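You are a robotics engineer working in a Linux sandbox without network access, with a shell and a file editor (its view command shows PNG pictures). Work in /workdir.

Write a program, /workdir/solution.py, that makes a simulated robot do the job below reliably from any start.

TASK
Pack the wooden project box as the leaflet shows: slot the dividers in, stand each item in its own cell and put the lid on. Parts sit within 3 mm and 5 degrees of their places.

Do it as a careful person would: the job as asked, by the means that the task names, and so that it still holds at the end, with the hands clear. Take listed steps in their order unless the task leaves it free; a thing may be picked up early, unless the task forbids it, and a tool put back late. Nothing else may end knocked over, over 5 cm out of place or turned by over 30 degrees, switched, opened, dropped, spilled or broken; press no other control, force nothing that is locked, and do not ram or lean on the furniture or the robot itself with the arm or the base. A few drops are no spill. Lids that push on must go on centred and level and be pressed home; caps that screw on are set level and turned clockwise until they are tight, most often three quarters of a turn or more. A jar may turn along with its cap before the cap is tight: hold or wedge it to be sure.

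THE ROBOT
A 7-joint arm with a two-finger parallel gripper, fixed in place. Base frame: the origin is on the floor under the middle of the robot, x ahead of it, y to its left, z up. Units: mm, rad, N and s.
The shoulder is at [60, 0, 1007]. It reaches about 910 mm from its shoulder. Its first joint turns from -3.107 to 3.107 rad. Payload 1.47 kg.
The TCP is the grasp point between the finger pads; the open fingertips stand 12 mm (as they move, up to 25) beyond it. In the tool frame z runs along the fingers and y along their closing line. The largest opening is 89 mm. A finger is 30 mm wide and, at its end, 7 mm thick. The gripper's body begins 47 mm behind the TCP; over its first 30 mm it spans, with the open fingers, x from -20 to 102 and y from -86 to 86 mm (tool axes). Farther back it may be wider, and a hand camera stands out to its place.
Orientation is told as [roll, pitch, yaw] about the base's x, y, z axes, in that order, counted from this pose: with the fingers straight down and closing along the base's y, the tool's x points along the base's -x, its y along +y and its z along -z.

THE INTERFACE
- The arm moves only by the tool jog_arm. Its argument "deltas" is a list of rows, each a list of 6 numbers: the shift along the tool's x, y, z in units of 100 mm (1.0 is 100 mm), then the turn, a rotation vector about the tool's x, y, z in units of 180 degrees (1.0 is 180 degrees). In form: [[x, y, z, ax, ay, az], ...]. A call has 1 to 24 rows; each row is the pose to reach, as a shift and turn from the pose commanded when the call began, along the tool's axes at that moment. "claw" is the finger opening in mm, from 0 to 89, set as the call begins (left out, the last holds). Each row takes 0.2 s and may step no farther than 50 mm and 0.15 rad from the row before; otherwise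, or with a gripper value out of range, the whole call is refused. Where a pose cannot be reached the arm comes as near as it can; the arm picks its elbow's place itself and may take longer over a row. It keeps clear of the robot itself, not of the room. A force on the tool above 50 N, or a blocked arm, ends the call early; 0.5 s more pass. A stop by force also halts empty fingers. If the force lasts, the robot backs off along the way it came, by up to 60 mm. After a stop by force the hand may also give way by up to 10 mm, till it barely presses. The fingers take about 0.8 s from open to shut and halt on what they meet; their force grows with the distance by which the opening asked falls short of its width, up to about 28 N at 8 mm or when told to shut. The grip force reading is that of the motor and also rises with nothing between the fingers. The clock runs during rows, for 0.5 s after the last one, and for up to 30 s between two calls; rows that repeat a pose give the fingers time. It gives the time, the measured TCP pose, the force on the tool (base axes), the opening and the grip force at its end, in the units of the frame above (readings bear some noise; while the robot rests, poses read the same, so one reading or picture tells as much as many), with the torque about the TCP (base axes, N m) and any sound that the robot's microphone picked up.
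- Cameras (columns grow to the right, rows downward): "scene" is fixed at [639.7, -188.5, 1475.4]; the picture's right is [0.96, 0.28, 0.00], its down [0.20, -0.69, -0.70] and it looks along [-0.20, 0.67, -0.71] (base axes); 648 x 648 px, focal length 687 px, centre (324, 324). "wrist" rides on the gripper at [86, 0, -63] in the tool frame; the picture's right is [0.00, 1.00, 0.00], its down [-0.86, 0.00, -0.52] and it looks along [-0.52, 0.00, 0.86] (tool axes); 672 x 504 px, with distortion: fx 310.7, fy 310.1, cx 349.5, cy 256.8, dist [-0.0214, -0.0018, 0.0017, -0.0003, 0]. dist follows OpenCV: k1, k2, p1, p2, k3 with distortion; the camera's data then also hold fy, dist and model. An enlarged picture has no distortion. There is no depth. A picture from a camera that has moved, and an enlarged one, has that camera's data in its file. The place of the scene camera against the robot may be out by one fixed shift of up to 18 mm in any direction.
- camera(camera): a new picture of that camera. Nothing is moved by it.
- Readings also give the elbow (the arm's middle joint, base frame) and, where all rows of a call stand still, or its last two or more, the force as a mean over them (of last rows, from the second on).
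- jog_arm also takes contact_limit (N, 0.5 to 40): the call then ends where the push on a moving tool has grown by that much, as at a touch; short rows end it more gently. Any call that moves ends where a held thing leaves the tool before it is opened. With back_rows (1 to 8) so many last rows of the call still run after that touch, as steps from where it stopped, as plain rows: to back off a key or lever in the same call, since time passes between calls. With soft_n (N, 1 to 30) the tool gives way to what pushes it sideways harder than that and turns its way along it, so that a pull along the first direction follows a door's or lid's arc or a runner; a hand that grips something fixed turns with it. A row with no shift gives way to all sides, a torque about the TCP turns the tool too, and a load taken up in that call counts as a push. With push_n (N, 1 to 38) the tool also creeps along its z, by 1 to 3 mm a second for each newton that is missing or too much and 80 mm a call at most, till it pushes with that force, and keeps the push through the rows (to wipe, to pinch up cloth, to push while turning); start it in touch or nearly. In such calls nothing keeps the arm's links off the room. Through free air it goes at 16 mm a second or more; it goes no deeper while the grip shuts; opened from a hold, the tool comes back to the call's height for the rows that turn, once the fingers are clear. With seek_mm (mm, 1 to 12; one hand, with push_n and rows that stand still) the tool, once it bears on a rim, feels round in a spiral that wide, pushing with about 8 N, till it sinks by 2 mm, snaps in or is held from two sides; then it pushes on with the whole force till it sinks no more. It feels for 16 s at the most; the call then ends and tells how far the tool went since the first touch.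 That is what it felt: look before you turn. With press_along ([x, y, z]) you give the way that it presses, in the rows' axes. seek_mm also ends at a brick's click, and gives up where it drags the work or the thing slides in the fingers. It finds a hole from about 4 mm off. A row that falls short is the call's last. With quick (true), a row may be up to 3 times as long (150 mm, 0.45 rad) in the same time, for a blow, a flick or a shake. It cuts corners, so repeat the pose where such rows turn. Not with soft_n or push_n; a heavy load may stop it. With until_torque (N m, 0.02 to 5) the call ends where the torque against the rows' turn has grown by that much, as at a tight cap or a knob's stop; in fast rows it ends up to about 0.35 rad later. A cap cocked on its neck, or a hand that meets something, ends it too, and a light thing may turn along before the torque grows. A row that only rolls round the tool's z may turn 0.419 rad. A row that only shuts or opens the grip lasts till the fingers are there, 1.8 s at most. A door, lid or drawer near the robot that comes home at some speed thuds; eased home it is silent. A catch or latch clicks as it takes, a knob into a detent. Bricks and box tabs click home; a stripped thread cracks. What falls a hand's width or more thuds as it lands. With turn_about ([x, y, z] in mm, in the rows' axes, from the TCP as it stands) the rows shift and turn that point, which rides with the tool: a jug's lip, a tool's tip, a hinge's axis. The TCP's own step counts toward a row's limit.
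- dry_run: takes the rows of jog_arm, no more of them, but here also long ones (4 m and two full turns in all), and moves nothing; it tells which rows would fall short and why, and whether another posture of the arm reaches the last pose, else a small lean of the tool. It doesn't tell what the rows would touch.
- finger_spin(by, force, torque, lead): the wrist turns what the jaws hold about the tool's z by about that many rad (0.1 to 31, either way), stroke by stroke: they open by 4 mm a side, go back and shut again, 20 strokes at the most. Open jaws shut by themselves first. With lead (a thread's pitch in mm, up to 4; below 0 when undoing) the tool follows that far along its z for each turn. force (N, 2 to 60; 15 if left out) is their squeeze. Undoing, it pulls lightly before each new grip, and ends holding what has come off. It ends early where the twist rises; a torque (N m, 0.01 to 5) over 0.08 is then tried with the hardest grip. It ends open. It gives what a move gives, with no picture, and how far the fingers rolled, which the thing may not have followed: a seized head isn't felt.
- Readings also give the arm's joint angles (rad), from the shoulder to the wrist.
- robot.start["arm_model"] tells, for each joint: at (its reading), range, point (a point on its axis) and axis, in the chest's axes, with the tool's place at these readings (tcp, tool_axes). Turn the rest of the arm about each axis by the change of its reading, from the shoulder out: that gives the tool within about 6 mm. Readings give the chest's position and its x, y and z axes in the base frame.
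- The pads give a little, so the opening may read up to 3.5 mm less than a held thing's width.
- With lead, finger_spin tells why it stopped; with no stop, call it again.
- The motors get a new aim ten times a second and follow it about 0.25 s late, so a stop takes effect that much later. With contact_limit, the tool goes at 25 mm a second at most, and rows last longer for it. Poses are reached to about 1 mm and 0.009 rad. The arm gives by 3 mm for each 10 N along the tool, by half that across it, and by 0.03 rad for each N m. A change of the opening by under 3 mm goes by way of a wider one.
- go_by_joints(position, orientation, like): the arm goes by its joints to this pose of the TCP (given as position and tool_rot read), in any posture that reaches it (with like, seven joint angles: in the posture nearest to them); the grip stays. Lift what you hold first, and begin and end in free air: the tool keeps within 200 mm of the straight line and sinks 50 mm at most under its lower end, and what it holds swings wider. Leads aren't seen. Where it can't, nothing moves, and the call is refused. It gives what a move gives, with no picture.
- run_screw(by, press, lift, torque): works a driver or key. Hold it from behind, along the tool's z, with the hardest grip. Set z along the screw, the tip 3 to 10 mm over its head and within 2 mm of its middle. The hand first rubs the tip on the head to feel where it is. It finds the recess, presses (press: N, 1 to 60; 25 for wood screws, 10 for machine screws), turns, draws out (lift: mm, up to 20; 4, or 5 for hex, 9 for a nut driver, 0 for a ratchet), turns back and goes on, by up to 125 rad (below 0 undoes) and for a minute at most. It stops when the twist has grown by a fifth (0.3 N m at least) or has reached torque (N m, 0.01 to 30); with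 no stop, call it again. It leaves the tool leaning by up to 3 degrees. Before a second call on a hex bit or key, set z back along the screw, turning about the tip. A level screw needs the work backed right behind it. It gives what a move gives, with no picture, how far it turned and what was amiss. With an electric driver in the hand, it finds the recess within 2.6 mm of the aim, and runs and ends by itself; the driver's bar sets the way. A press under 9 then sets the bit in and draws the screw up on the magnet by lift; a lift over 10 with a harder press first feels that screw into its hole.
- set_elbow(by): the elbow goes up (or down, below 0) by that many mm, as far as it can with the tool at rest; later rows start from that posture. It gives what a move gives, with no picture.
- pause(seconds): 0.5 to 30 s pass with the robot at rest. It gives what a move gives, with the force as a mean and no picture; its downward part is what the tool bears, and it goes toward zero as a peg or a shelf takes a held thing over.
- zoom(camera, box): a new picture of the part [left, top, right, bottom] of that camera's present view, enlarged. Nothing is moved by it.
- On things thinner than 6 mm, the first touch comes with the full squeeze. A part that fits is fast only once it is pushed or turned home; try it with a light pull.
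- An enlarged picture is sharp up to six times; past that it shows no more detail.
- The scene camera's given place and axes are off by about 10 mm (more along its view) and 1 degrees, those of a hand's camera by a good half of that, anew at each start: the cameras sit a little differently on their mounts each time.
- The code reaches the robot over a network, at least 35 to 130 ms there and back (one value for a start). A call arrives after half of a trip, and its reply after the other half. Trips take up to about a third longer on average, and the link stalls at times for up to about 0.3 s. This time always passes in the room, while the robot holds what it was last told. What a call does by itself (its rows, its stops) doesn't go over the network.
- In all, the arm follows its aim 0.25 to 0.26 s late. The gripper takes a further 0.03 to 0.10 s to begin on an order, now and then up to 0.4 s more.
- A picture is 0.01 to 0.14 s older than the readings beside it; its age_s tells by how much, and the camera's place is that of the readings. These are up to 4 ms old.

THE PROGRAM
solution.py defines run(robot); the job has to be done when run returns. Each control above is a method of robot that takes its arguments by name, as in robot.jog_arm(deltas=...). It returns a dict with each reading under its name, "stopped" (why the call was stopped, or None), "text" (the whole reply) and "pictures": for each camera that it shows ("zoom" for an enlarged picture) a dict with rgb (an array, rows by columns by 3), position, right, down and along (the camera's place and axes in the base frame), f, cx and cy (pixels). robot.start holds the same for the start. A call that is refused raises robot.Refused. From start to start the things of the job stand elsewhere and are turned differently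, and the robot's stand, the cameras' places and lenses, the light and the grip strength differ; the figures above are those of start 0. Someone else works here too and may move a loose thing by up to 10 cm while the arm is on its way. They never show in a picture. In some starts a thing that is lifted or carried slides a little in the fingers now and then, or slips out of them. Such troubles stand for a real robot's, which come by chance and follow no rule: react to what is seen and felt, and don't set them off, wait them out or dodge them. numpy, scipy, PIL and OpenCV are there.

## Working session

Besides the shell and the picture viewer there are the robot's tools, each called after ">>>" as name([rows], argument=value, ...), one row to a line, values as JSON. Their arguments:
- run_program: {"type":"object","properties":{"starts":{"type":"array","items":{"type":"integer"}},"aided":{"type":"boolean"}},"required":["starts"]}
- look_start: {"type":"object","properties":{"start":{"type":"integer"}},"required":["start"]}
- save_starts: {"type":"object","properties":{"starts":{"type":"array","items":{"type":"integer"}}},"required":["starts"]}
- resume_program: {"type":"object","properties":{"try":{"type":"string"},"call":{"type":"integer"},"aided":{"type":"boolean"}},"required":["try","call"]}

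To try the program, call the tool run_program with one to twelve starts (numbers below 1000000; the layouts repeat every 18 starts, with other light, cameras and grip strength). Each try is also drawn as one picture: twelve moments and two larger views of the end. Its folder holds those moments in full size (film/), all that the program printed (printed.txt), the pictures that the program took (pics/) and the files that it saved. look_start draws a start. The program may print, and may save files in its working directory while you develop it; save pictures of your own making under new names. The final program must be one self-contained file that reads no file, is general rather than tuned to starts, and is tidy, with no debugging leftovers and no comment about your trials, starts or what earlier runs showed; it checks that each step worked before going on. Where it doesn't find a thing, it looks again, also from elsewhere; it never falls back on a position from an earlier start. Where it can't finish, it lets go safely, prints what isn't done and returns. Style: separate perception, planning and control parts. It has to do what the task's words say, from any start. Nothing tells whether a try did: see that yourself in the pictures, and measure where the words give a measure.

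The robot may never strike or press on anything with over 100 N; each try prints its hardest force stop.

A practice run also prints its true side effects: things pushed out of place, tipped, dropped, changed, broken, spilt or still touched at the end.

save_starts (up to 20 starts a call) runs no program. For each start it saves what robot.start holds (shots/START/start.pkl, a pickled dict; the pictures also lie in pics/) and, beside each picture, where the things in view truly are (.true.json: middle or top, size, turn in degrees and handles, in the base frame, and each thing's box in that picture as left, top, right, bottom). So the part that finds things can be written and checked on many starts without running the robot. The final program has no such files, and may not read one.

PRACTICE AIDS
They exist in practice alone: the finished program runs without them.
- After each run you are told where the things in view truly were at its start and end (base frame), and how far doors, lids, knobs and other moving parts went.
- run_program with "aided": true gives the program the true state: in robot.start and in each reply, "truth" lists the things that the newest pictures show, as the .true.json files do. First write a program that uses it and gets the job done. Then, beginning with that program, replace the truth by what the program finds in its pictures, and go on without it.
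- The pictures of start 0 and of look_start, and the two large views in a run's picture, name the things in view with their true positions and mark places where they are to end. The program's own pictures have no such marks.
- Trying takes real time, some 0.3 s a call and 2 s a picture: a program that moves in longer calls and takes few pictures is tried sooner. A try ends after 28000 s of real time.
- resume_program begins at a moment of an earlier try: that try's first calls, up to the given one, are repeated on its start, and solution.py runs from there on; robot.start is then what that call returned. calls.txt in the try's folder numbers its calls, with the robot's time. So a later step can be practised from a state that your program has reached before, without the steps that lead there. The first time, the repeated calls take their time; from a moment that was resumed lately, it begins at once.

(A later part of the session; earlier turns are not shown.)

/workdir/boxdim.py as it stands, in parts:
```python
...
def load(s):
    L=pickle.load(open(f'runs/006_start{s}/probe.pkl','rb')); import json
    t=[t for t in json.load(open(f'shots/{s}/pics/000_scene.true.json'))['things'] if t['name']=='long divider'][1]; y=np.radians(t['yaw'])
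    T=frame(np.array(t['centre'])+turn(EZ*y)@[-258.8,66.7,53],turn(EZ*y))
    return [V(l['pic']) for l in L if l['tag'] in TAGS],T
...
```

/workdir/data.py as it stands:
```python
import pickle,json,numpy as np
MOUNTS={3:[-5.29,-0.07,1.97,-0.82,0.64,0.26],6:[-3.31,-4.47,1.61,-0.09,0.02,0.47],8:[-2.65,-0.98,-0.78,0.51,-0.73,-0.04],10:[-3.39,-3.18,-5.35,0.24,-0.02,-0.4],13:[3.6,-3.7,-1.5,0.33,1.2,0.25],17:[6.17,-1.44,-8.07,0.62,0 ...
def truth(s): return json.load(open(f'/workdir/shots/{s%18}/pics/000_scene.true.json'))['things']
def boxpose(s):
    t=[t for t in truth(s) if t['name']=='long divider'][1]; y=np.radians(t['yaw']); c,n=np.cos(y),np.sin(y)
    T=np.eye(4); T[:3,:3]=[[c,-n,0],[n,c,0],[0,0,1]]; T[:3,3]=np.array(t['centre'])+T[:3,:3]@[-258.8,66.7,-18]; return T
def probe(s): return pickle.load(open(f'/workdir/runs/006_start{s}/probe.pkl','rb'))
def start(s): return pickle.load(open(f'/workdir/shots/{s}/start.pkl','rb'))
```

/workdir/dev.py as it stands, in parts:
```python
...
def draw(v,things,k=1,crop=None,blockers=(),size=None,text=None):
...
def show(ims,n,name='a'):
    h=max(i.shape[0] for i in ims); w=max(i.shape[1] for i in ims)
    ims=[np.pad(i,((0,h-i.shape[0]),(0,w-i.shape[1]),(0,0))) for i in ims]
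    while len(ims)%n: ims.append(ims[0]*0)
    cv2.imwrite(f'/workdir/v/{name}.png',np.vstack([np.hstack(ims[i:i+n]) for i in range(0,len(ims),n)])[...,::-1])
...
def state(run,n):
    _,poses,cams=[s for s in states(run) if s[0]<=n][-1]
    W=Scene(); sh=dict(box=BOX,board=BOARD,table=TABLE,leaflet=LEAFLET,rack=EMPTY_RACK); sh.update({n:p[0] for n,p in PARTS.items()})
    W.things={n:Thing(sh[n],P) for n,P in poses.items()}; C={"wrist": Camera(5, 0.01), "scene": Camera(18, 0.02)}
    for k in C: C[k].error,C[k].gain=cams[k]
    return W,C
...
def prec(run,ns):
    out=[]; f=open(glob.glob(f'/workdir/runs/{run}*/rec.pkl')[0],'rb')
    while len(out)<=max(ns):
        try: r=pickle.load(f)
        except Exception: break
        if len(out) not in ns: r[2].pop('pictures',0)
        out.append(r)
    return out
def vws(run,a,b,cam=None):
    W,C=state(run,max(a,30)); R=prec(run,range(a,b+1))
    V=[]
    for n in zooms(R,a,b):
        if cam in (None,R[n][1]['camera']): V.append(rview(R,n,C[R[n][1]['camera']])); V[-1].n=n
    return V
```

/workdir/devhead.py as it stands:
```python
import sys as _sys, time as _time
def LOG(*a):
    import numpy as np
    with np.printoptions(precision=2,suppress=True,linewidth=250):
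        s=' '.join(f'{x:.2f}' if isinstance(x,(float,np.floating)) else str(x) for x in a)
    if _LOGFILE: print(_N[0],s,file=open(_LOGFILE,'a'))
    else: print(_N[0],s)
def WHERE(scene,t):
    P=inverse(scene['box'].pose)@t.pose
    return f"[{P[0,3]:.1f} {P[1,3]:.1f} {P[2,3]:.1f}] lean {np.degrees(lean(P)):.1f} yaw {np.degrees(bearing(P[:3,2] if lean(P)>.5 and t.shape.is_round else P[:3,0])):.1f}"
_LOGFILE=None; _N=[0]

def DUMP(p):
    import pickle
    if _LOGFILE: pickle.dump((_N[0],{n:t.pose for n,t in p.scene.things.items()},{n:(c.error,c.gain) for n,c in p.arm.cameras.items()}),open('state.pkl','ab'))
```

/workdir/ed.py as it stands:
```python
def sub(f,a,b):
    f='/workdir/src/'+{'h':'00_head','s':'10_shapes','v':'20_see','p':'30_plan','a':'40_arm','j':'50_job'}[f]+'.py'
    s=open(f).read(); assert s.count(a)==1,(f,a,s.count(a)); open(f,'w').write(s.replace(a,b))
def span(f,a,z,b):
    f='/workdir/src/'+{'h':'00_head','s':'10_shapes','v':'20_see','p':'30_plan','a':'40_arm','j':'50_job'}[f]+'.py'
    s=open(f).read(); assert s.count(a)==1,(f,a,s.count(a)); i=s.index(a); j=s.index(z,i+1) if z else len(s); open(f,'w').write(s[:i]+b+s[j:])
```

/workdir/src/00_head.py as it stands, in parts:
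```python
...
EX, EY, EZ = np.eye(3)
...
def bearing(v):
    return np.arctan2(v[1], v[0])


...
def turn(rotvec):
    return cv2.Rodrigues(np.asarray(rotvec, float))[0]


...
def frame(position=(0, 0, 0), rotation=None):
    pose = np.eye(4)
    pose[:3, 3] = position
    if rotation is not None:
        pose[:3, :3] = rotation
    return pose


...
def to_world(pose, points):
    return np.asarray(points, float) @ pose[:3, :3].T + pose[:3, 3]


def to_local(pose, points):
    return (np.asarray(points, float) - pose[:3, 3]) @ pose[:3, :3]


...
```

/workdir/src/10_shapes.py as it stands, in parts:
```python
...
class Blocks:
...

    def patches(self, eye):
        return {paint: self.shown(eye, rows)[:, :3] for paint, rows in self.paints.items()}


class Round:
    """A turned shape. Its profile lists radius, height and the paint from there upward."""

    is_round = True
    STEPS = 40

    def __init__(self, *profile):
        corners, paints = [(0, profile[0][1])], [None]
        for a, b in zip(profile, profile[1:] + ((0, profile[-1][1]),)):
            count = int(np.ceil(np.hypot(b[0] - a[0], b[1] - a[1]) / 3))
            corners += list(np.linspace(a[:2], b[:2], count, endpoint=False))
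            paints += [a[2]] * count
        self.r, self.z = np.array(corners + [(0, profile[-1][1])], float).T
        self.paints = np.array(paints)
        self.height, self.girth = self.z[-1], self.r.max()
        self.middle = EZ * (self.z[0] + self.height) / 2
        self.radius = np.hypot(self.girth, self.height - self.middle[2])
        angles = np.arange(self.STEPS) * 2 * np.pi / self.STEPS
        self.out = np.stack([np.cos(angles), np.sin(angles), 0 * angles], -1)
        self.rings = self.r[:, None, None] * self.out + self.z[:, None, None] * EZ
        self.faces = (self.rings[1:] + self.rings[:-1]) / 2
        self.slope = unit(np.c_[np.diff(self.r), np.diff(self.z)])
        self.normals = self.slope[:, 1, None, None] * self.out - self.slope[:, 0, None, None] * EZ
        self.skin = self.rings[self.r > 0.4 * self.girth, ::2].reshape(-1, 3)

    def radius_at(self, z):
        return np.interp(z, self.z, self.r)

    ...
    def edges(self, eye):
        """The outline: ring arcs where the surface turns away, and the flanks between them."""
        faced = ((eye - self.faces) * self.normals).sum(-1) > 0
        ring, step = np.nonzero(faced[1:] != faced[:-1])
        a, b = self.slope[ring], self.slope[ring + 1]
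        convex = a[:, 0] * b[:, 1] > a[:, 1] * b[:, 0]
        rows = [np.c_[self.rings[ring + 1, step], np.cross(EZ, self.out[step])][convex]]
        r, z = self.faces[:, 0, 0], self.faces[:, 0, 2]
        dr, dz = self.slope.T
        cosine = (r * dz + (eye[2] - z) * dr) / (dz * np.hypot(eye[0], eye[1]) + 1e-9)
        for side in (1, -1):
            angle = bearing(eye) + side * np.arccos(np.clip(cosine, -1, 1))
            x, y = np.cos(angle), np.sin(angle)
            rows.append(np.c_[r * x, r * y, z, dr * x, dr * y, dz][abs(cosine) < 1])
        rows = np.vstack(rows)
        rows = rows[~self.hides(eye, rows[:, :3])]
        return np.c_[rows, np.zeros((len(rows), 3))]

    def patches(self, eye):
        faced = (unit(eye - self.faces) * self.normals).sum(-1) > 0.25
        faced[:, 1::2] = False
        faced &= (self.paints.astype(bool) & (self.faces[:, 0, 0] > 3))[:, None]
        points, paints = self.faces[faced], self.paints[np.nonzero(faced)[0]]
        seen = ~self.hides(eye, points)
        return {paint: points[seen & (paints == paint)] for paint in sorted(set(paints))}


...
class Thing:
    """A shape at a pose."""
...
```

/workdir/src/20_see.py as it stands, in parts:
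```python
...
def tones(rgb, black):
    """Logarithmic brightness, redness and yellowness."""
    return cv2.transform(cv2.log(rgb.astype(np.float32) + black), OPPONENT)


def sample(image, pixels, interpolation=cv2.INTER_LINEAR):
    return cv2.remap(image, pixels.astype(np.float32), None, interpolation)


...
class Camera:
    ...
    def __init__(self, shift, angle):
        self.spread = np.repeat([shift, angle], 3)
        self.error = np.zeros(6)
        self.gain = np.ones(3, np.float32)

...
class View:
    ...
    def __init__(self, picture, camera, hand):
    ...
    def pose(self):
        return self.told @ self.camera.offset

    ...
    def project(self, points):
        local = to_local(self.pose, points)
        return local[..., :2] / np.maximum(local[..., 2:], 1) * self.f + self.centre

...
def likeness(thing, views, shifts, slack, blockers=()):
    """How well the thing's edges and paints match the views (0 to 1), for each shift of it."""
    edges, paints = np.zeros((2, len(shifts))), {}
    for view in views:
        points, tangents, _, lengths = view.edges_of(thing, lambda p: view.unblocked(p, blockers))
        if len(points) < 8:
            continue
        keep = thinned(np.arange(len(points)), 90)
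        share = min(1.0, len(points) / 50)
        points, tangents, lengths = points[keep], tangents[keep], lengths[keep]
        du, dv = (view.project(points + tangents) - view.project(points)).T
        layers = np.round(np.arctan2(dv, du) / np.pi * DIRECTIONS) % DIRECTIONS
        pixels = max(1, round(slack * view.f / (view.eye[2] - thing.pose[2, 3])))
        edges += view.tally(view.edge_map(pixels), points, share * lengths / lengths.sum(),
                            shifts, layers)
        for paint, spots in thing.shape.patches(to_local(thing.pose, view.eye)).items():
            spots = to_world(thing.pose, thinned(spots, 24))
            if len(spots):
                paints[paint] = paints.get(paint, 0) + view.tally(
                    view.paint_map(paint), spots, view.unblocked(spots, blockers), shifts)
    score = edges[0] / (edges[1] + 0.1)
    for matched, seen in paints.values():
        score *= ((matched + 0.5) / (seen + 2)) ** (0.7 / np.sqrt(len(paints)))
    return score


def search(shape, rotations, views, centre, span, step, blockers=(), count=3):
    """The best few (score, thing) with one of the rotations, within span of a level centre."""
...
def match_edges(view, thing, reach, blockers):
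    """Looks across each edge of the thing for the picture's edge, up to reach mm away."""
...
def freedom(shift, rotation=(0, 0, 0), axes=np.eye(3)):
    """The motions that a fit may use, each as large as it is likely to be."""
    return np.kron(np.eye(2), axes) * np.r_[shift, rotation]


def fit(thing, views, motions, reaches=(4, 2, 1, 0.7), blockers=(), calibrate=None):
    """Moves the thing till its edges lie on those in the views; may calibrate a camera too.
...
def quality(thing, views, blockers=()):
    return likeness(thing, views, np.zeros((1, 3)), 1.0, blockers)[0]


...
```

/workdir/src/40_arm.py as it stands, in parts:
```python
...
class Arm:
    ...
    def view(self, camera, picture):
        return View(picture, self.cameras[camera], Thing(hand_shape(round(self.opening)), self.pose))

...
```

View /workdir/v/a.png

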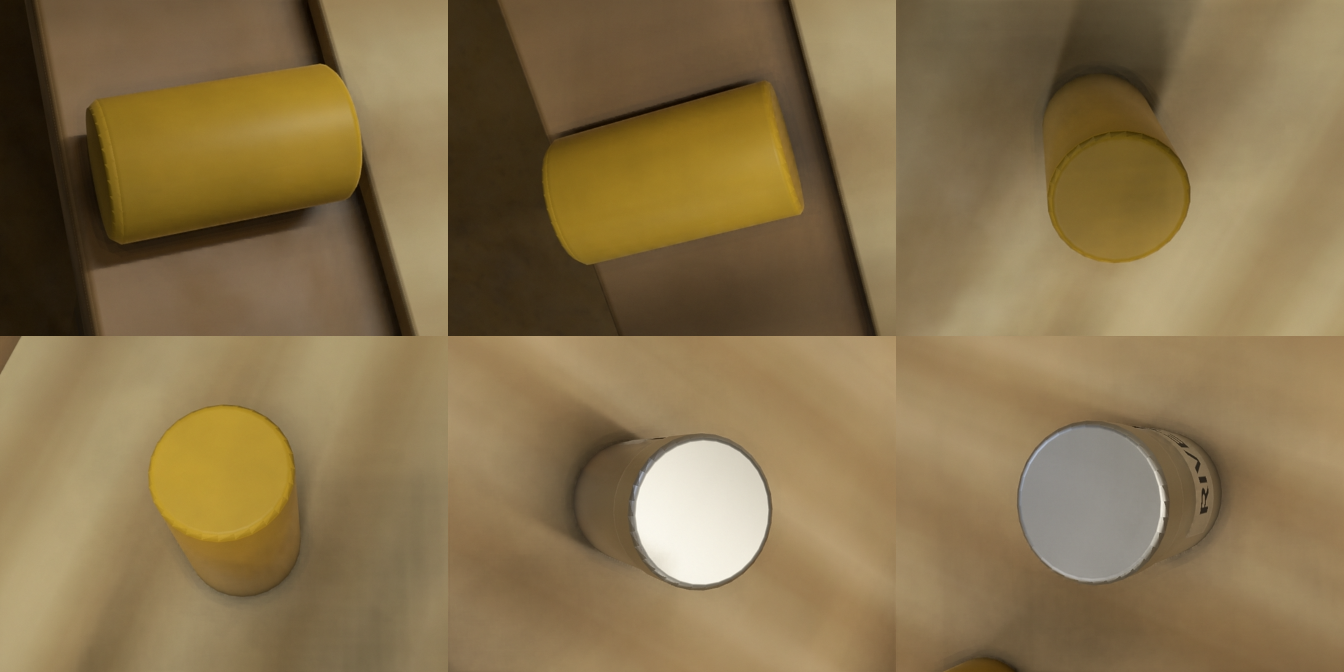

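```bash
cd /workdir && cat > k.py <<'E'
from dev import *
ims=[]
def ns(run,pat,a=0): return [int(l.split()[0]) for l in open(f'runs/{run}/log.txt') if pat in l and int(l.split()[0])>a]
for run in ('008_start20','008_start22','008_start21'):
    n=ns(run,'confirm beeswax')[0]
    for v in vws(run,n,n,'wrist'): ims.append(cv2.resize(v.rgb[84:420,112:560],(448,336)))
N=ns('008_start24','confirm rivet tin 2',974); print(N)
for n in N[:3]:
  for v in vws('008_start24',n-2,n,'wrist'): ims.append(cv2.resize(v.rgb,(448,336)))
show(ims,3)
E
python3 k.py; grep "rivet" runs/008_start24/log.txt | awk '$1>973' | grep -v refine | cut -c1-130 | head -12
```

```text
974 TROUBLE rivet tin it slipped out of the fingers
978 confirm rivet tin 2 0.02 [-216.6 -26.9 0.0] lean 0.0 yaw 42.7
982 find rivet tin 0.74 [208.0 322.7 18.0] lean 90.0 yaw -27.4
984 confirm rivet tin 1 0.24 [215.7 313.7 18.0] lean 90.0 yaw -13.5
994 find rivet tin 0.53 [-415.7 41.2 9.0] lean 90.0 yaw -173.9
998 confirm rivet tin 2 0.00 [-413.1 40.7 9.0] lean 90.0 yaw -176.4
1008 find rivet tin 0.61 [-259.7 -25.6 18.0] lean 90.0 yaw 179.4
1012 confirm rivet tin 2 0.81 [-259.7 -25.3 18.0] lean 90.0 yaw 179.3
1013 move rivet tin w 35.99 tilt 22.27 70.00 cost 4.08 to [-99.2 -152.4 0.0] lean 0.0 yaw 55.0
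1015 confirm rivet tin 1 0.18 [-244.7 -25.6 18.0] lean 90.0 yaw 179.1
1015 TROUBLE rivet tin it is not where it was
1020 confirm rivet tin 2 0.80 [-260.2 -25.3 18.0] lean 90.0 yaw 179.3Traceback (most recent call last):
  File "/workdir/k.py", line 5, in <module>
    n=ns(run,'confirm beeswax')[0]
      ~~~~~~~~~~~~~~~~~~~~~~~~~^^^
IndexError: list index out of range
```

View /workdir/v/a.png

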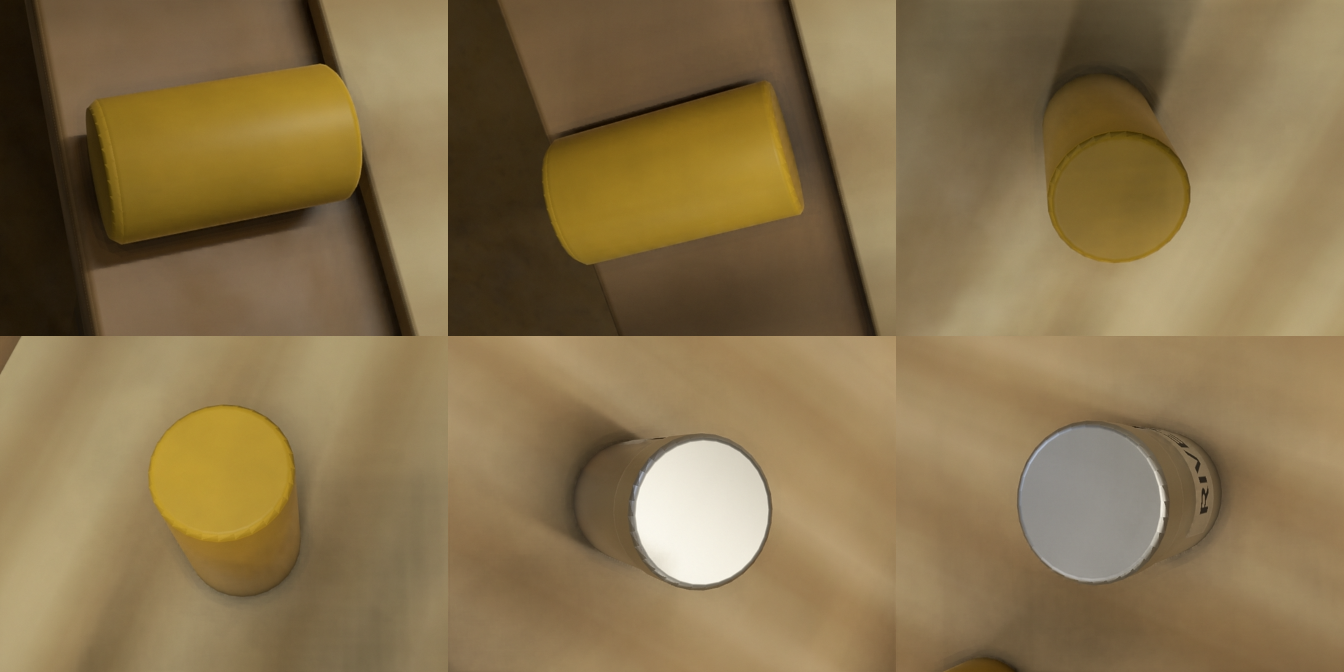

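```bash
cd /workdir && sed -i "s/('008_start20','008_start22','008_start21')/('008_start19','008_start22','008_start21')/; s/for n in N\[:3\]:/for n in (1012,1015):/" k.py && python3 k.py
```

```text
[978, 998, 1012, 1020, 1028]
```

View /workdir/v/a.png

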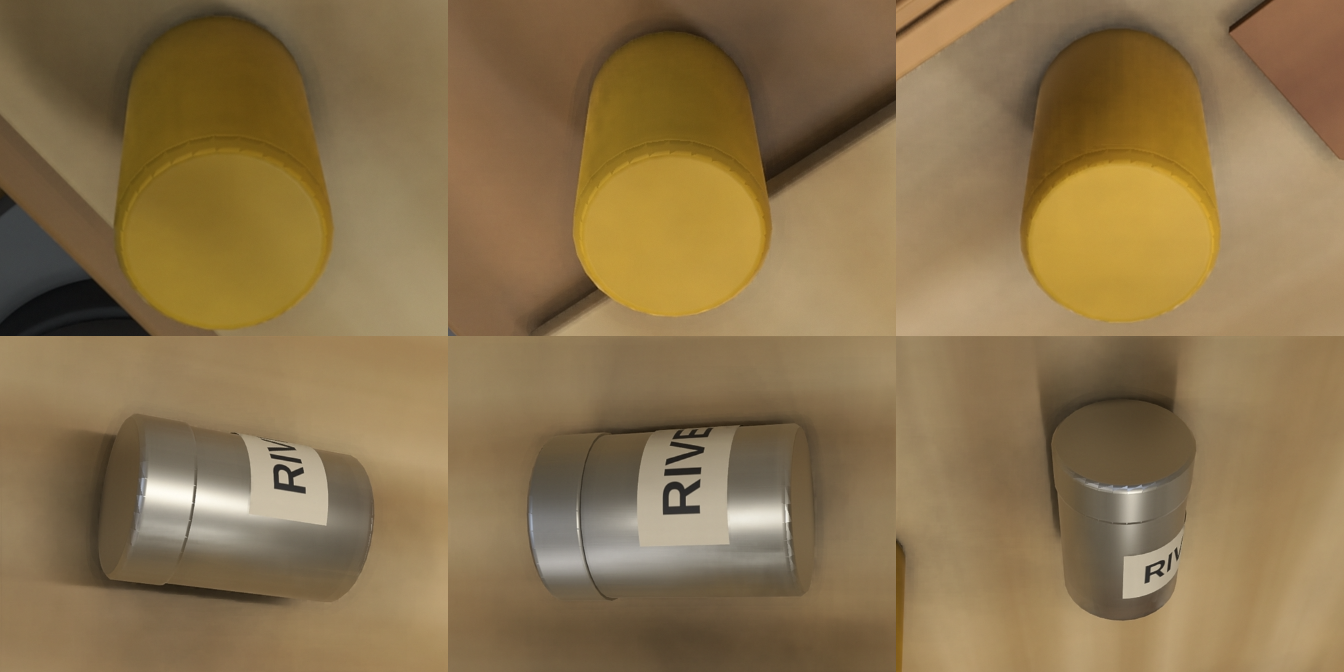

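```bash
cd /workdir && cp -r src src_v2 && cat > k.py <<'E'
from ed import *
sub('s','''    """A turned shape. Its profile lists radius, height and the paint from there upward."""
''','''    """A turned shape. Its profile lists radius, height and the paint from there upward.

    Seams are the heights of rings that show as lines; a mirror has its paint only facing up.
    """
''')
sub('s','def __init__(self, *profile):','def __init__(self, *profile, seams=(), mirror=False):')
sub('s','''        self.paints = np.array(paints)
''','''        self.paints, self.mirror = np.array(paints), mirror
        self.seams = np.array([np.argmax(self.z == z) for z in seams], int)
''')
sub('s','''        r, z = self.faces[:, 0, 0], self.faces[:, 0, 2]
''','''        seam, step = np.nonzero(faced[self.seams] & faced[self.seams - 1])
        rows.append(np.c_[self.rings[self.seams[seam], step], np.cross(EZ, self.out[step])])
        r, z = self.faces[:, 0, 0], self.faces[:, 0, 2]
''')
sub('s','''    def patches(self, eye):
        faced = (unit''','''    def patches(self, eye, up):
        faced = (unit''')
sub('s','''        faced[:, 1::2] = False
''','''        faced[:, 1::2] = False
        if self.mirror:
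            faced &= self.normals @ up > 0.7
''')
sub('s','''    def patches(self, eye):
        return {paint: self.shown''','''    def patches(self, eye, up):
        return {paint: self.shown''')
sub('s','''    def patches(self, eye):
        return self.knob.patches(eye)''','''    def patches(self, eye, up):
        return self.knob.patches(eye, up)''')
sub('v','''        for paint, spots in thing.shape.patches(to_local(thing.pose, view.eye)).items():''','''        eye, up = to_local(thing.pose, view.eye), thing.pose[2, :3]
        for paint, spots in thing.shape.patches(eye, up).items():''')
E
python3 k.py; cat > k.py <<'E'
from dev import *
def at(W,shape,p,ln,yaw): return Thing(shape,W['box'].pose@frame(p,turn(np.radians(yaw)*EZ)@turn(np.radians(ln)*EY)))
def flip(t): return Thing(t.shape,t.pose@frame(2*t.shape.middle,turn(np.pi*EX)))
wax=Round((15,0,'yellow'),(16,1,'yellow'),(16,53,'yellow'),(14.3,55,'yellow'),seams=(0,55))
tin=Round((16.7,0,'steel'),(17.4,.8,'steel'),(17.4,43.3,'steel'),(18,44,'steel'),(18,53,'steel'),(17.2,54,'steel'),seams=(44,),mirror=True)
D={}
W,C=state('008_start35',1170); D['wl']=(vws('008_start35',1168,1172,'wrist'),flip(at(W,wax,(-463.3,-140.4,7),90,.7)).pose)
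D['wd']=(vws('008_start35',1186,1193,'wrist'),flip(at(W,wax,(-302.8,-128.3,0),0,0)).pose)
W,C=state('008_start24',1012); D['tl']=(vws('008_start24',1010,1020,'wrist'),at(W,tin,(-259.7,-25.3,18),90,179.3).pose)
D['tu']=(vws('008_start24',906,911,'wrist'),at(W,tin,(-235.3,-24.6,0),0,0).pose)
import re
for s in (19,21,22,24):
    l=[l for l in open(f'runs/008_start{s}/log.txt') if 'confirm beeswax' in l][0]; n=int(l.split()[0]); p=[float(x) for x in re.search(r'\[(.*)\]',l).group(1).split()]
    W,C=state(f'008_start{s}',n); D[f'wu{s}']=(vws(f'008_start{s}',n,n,'wrist'),at(W,wax,p,0,0).pose)
for V,_ in D.values():
    for v in V: v.tones=None
pickle.dump(D,open('v/ends.pkl','wb'))
E
python3 k.py; cat > k2.py <<'E'
from dev import *
D=pickle.load(open('v/ends.pkl','rb'))
for V,_ in D.values():
    for v in V: v.tones=cv2.GaussianBlur(tones(v.rgb, 60), (0, 0), 0.8)
def flip(t): return Thing(t.shape,t.pose@frame(2*t.shape.middle,turn(np.pi*EX)))
wax=Round((15,0,'yellow'),(16,1,'yellow'),(16,53,'yellow'),(14.3,55,'yellow'),seams=(0,55))
tin=Round((16.7,0,'steel'),(17.4,.8,'steel'),(17.4,43.3,'steel'),(18,44,'steel'),(18,53,'steel'),(17.2,54,'steel'),seams=(44,),mirror=True)
ims=[]
for k,(V,P) in D.items():
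    t0=Thing(wax if k[0]=='w' else tin,P); out=[]
    for v in V:
        r=[]
        for t in (t0,flip(t0)):
            t,_=fit(t,[v],freedom((1,1,.5),(.02,.02,.02)),(2,1,.7,.7))
            _,_,off,w,L=match_edges(v,t,1,())
            r.append((w*np.exp(-(off/.25)**2)).sum()/L.sum())
            if len(r)==1 and (k,len(out)) in (('wl',0),('wl',1),('wd',2),('wu22',0),('tl',1),('tl',2)): ims.append(draw(v,[t],crop=(t.middle,36),size=440))
        out.append(np.round(r,2).tolist())
    print(k,out)
show(ims,3)
E
python3 k2.py
```

```text
wl [[0.84, 0.83], [0.96, 0.72], [0.95, 0.89]]
wd [[0.9, 0.65], [0.83, 0.67], [0.9, 0.49], [0.79, 0.5]]
tl [[0.49, 0.47], [0.36, 0.32], [0.51, 0.43], [0.44, 0.41], [0.33, 0.28]]
tu [[0.56, 0.32], [0.49, 0.58], [0.4, 0.43]]
wu19 [[0.59, 0.76]]
wu21 [[0.64, 0.74]]
wu22 [[0.61, 0.84]]
wu24 [[0.55, 0.76]]
```

View /workdir/v/a.png

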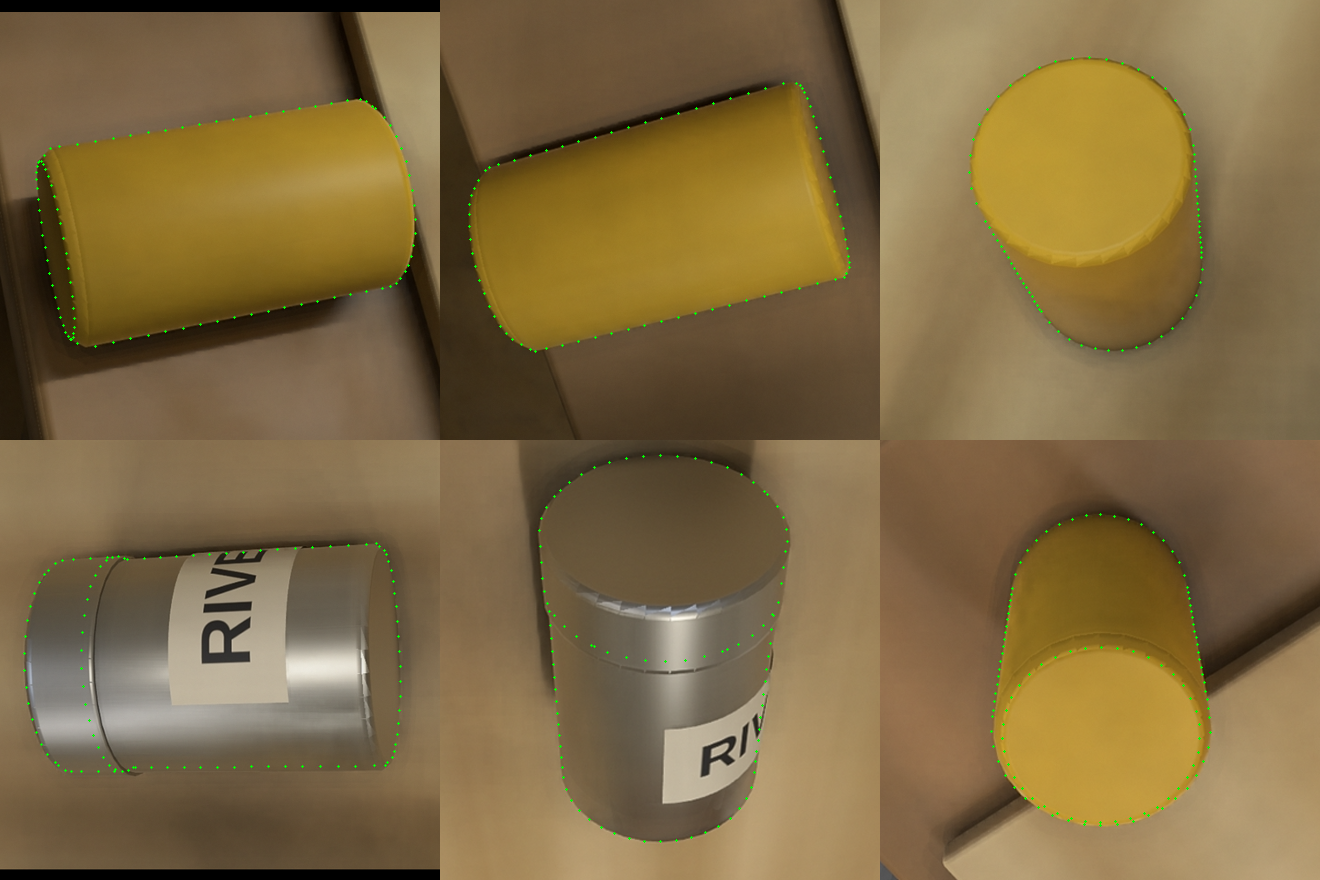

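```bash
cd /workdir && python3 - <<'E'
from ed import *
sub('s','self.seams = np.array([np.argmax(self.z == z) for z in seams], int)','self.seams = np.flatnonzero(np.isin(self.z, seams) & (self.r > 0) & np.r_[0, bends, 0].astype(bool))')
sub('s','''        self.seams = np.flatnonzero(np.isin(self.z, seams) & (self.r > 0) & np.r_[0, bends, 0].astype(bool))
''','''        self.seams = np.array([np.argmax((self.r == r) & (self.z == z))
                               for r, z, _ in profile if z in seams], int)
''')
E
cat > k2.py <<'E'
from dev import *
D=pickle.load(open('v/ends.pkl','rb'))
for V,_ in D.values():
    for v in V: v.tones=cv2.GaussianBlur(tones(v.rgb, 60), (0, 0), 0.8)
def flip(t): return Thing(t.shape,t.pose@frame(2*t.shape.middle,turn(np.pi*EX)))
def sharp(t,v):
    t,_=fit(t,[v],freedom((1,1,.5),(.02,.02,.02)),(2,1,.7))
    _,_,off,w,L=match_edges(v,t,1,())
    return (w*np.exp(-(off/.25)**2)).sum()/L.sum(),t
def wax(p): return Round((p[0],0,'yellow'),(p[1],p[2],'yellow'),(p[1],p[5]-p[3],'yellow'),(p[4],p[5],'yellow'),seams=(0,p[5]))
def tin(p): return Round((p[0],0,'steel'),(p[1],p[2],'steel'),(p[1],p[6],'steel'),(p[1],p[5]-p[3],'steel'),(p[4],p[5],'steel'),seams=(0,p[6],p[5]),mirror=True)
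ims=[]
for c,mk,p in (('w',wax,[14.6,16,1,2,13.5,55]),('t',tin,[17,18,1,1,16.8,54,42.])):
    p=np.array(p)
    S=[(k,v,sharp(Thing(mk(p),P),v)[1].pose) for k,(V,P) in D.items() if k[0]==c for v in V]
    f=lambda p:np.mean([sharp(Thing(mk(p),P),v)[0] for k,v,P in S])
    b=f(p)
    for st in (.4,.2,.2,.1):
        for i in range(len(p)):
            for d in (st,-st):
                q=p.copy(); q[i]+=d; x=f(q)
                if x>b: b,p=x,q; break
    print(c,p,b)
    for k,v,P in S:
        t=Thing(mk(p),P); a,ta=sharp(t,v); b,tb=sharp(flip(t),v)
        print(k,np.array([a,b]),np.array([likeness(x,[v],np.zeros((1,3)),.3)[0] for x in (ta,tb)]),np.array([quality(x,[v]) for x in (ta,tb)]))
E
time python3 k2.py
```

```text
w [15.2 15.9  1.5  1.8 14.  54.9] 0.726194310886773
wl [0.81 0.82] [0.76 0.73] [0.79 0.78]
wl [0.93 0.71] [0.78 0.71] [0.8 0.8]
wl [0.95 0.89] [0.8  0.79] [0.81 0.81]
wd [0.81 0.58] [0.66 0.62] [0.71 0.7 ]
wd [0.63 0.54] [0.63 0.67] [0.73 0.71]
wd [0.72 0.54] [0.66 0.55] [0.74 0.69]
wd [0.62 0.5 ] [0.62 0.57] [0.67 0.67]
wu19 [0.61 0.57] [0.7  0.68] [0.77 0.76]
wu21 [0.68 0.65] [0.68 0.63] [0.75 0.7 ]
wu22 [0.64 0.55] [0.71 0.68] [0.76 0.78]
wu24 [0.6  0.59] [0.71 0.68] [0.77 0.77]
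t [16.9 17.8  1.   0.7 17.3 54.  42. ] 0.5507617278012082
tl [0.66 0.56] [0.51 0.48] [0.61 0.58]
tl [0.53 0.5 ] [0.55 0.52] [0.61 0.58]
tl [0.55 0.52] [0.47 0.44] [0.54 0.51]
tl [0.58 0.51] [0.47 0.44] [0.56 0.53]
tl [0.54 0.54] [0.58 0.55] [0.63 0.61]
tu [0.5  0.41] [0.61 0.68] [0.68 0.79]
tu [0.55 0.42] [0.69 0.74] [0.75 0.84]
tu [0.49 0.37] [0.68 0.71] [0.73 0.8 ]
real	0m11.509s
user	0m11.323s
sys	0m0.303s
```

```bash
cd /workdir && cat > k2.py <<'E'
from dev import *
D=pickle.load(open('v/ends.pkl','rb'))
for V,_ in D.values():
    for v in V: v.tones=cv2.GaussianBlur(tones(v.rgb, 60), (0, 0), 0.8)
wax=Round((14.5,0,'yellow'),(16,1.5,'yellow'),(16,53.5,'yellow'),(14.5,55,'yellow'))
ims=[]
for k,(V,P) in D.items():
  if k[0]=='w':
    for v in V:
        t,_=fit(Thing(wax,P),[v],freedom((1,1,.5),(.02,.02,.02)),(2,1,.7,.7))
        e=to_local(t.pose,v.eye); a=bearing(e)+np.linspace(-1,1,100)
        s=np.arange(0,12,.04); r=np.interp(s,[0,4.5,6.6,12],[10,14.5,16,16]); z=np.interp(s,[0,4.5,6.6,12],[0,0,1.5,6.9])
        top=e[2]>27
        if top: z=55-z
        pts=np.stack([r[:,None]*np.cos(a),r[:,None]*np.sin(a),z[:,None]+0*a],-1)
        im=sample(v.rgb,v.project(to_world(t.pose,pts))).astype(float).mean(2); im=np.uint8(np.clip((im/np.median(im)-1)*400+128,0,255)); im=np.dstack([im]*3)
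        for y in range(0,300,25): im[y,:6]=(255,0,0)
        cv2.putText(im,k+('T' if top else 'B'),(8,13),0,.45,(0,255,0),1); ims.append(im)
show(ims,11)
E
python3 k2.py
```

```text
(no output)
```

View /workdir/v/a.png

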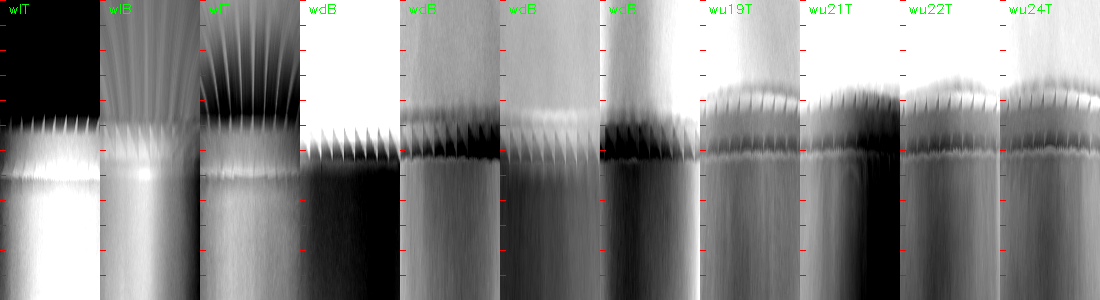

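```bash
cd /workdir && cat > k2.py <<'E'
from dev import *
D=pickle.load(open('v/ends.pkl','rb'))
for V,_ in D.values():
    for v in V: v.tones=cv2.GaussianBlur(tones(v.rgb, 60), (0, 0), 0.8)
def flip(t): return Thing(t.shape,t.pose@frame(2*t.shape.middle,turn(np.pi*EX)))
def sharp(t,v,s=.25):
    t,_=fit(t,[v],freedom((1,1,.5),(.02,.02,.02)),(2,1,.7,.5))
    _,_,off,w,L=match_edges(v,t,.7,())
    return (w*np.exp(-(off/s)**2)).sum()/L.sum()
def wax(seams): return Round((15,0,'yellow'),(16,1,'yellow'),(16,53,'yellow'),(14,55,'yellow'),seams=seams)
def tin(seams): return Round((17,0,'steel'),(17.9,1,'steel'),(17.9,42,'steel'),(17.9,53,'steel'),(17,54,'steel'),seams=seams,mirror=True)
for k,(V,P) in D.items():
  for v in V:
    print(k,np.array([sharp(Thing(s,P),v)-sharp(flip(Thing(s,P)),v) for s in ([wax(()),wax((0,55)),wax((1,53)),wax((0,1,53,55))] if k[0]=='w' else [tin((42,)),tin((0,42,54))])]), np.array([quality(Thing(s,P),[v]) for s in ([wax(()),wax((0,55)),wax((0,1,53,55))] if k[0]=='w' else [tin(()),tin((42,))])]))
E
python3 k2.py
```

```text
wl [0.12 0.05 0.16 0.19] [0.8  0.79 0.78]
wl [0.1  0.21 0.06 0.12] [0.82 0.81 0.79]
wl [0.07 0.07 0.14 0.14] [0.81 0.81 0.75]
wd [0.06 0.08 0.09 0.05] [0.72 0.71 0.7 ]
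wd [-0.07 -0.13 -0.11 -0.06] [0.69 0.7  0.7 ]
wd [-0.06  0.05 -0.02 -0.06] [0.73 0.72 0.71]
wd [-0.07  0.07 -0.04  0.08] [0.67 0.67 0.67]
tl [0.02 0.01] [0.61 0.6 ]
tl [-0.02  0.03] [0.57 0.6 ]
tl [0.04 0.02] [0.53 0.52]
tl [-0.   -0.01] [0.57 0.56]
tl [-0.01  0.01] [0.62 0.64]
tu [0.18 0.12] [0.68 0.63]
tu [-0.05 -0.02] [0.78 0.7 ]
tu [0.06 0.06] [0.73 0.69]
wu19 [0.09 0.07 0.16 0.03] [0.79 0.77 0.75]
wu21 [0.11 0.15 0.14 0.03] [0.76 0.75 0.73]
wu22 [0.06 0.14 0.11 0.15] [0.78 0.76 0.74]
wu24 [0.11 0.07 0.13 0.06] [0.8  0.77 0.75]
```

```bash
cd /workdir && cat > k2.py <<'E'
from dev import *
D=pickle.load(open('v/ends.pkl','rb'))
for V,_ in D.values():
    for v in V: v.tones=cv2.GaussianBlur(tones(v.rgb, 60), (0, 0), 0.8)
def flip(t): return Thing(t.shape,t.pose@frame(2*t.shape.middle,turn(np.pi*EX)))
def seam(t,v,z0,d):
    a=bearing(to_local(t.pose,v.eye))+np.linspace(-1,1,60); z=z0+np.arange(-1.6,1.61,.1); r=t.shape.radius_at(z)
    pts=np.stack([r[:,None]*np.cos(a),r[:,None]*np.sin(a),z[:,None]+0*a],-1)
    I=sample(v.tones,v.project(to_world(t.pose,pts)))[...,0]
    I=cv2.blur(I,(5,1))
    A,B=I[d:-d]-I[:-2*d],I[d:-d]-I[2*d:]
    ridge=np.maximum(np.minimum(A,B),np.minimum(-A,-B))
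    return 100*np.median(ridge.max(0))
wax=Round((15,0,'yellow'),(16,1,'yellow'),(16,53,'yellow'),(14,55,'yellow'))
tin=Round((17,0,'steel'),(17.9,1,'steel'),(17.9,42,'steel'),(17.9,53,'steel'),(17,54,'steel'),mirror=True)
for k,(V,P) in D.items():
  for v in V:
    s,z=(wax,52.5) if k[0]=='w' else (tin,42)
    t,_=fit(Thing(s,P),[v],freedom((1,1,.5),(.02,.02,.02)),(2,1,.7,.5))
    print(k,np.array([[seam(x,v,z,d) for x in (t,flip(t))] for d in (3,6)]).ravel())
E
python3 k2.py
```

```text
wl [3.3  0.14 5.57 0.16]
wl [1.89 0.5  3.48 0.29]
wl [1.8  0.79 4.09 0.58]
wd [0.61 0.27 1.11 0.41]
wd [0.83 7.94 1.67 0.62]
wd [2.76 0.18 4.75 0.36]
wd [1.78 5.93 2.94 4.19]
tl [ 5.17  0.13 12.25  0.11]
tl [15.54  0.19 21.9   0.3 ]
tl [1.42 0.07 3.51 0.13]
tl [3.81 0.13 8.57 0.22]
tl [11.74  0.29 19.12  0.4 ]
tu [ 0.02 -0.1   0.03 -0.21]
tu [ 0.08 -0.06  0.2  -0.13]
tu [ 0.34 -0.16  1.34 -0.4 ]
wu19 [4.21 0.37 3.31 1.12]
wu21 [4.28 0.44 3.25 0.98]
wu22 [3.87 0.54 2.96 1.29]
wu24 [4.06 0.52 3.3  1.33]
```

```bash
cd /workdir && cat > k.py <<'E'
from dev import *
import re
for s in (19,20,21,22,24,35):
    E=[]
    for l in open(f'runs/008_start{s}/log.txt'):
        if ' jog ' in l and 'contact' not in l and int(l.split()[0])<(115 if s==19 else 400) and int(l.split()[3])>4:
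            m=re.search(r'err \[(.*?)\] \[(.*?)\]',l); E.append([float(x) for x in (m.group(1)+' '+m.group(2)).split()])
    R=prec(f'008_start{s}',[3]); g=R[2]
    print(s,len(E),np.mean(E,0),np.std(E,0),'| first',np.array(g[2]['position'])-g[1]['position'],1000*(np.array(g[2]['tool_rot'])-g[1]['orientation']))
E
python3 k.py
```

```text
19 51 [ 0.08  0.23 -0.21  0.92  0.18  0.02] [0.75 0.73 1.03 2.17 1.42 1.74] | first [ 0.35  0.25 -0.2 ] [-2.    2.   -0.55]
20 180 [ 0.27 -0.01  0.5   0.54 -0.03  0.11] [0.76 0.84 0.98 3.6  2.81 2.5 ] | first [0.31 0.45 0.3 ] [-5.   -2.   -2.41]
21 169 [-0.05  0.18  0.52 -0.83 -0.09  0.73] [0.69 0.62 0.86 2.85 3.   2.42] | first [-0.24  0.02 -0.1 ] [ 3.    2.   -2.98]
22 164 [ 0.33  0.17  0.13  1.28 -1.07 -1.35] [0.58 0.5  0.87 2.74 2.53 2.94] | first [ 0.65 -0.26  0.3 ] [-3.   -2.    3.12]
24 173 [ 0.19  0.    0.86  0.04 -0.8  -0.14] [0.83 0.85 1.12 2.91 3.53 2.39] | first [ 0.23 -0.5  -0.1 ] [-2.    3.   -3.85]
35 158 [ 0.25  0.09  0.51  0.77 -0.7  -0.32] [0.58 0.6  0.78 2.35 2.77 2.68] | first [-0.05  0.27 -0.6 ] [2.   0.   0.57]
```

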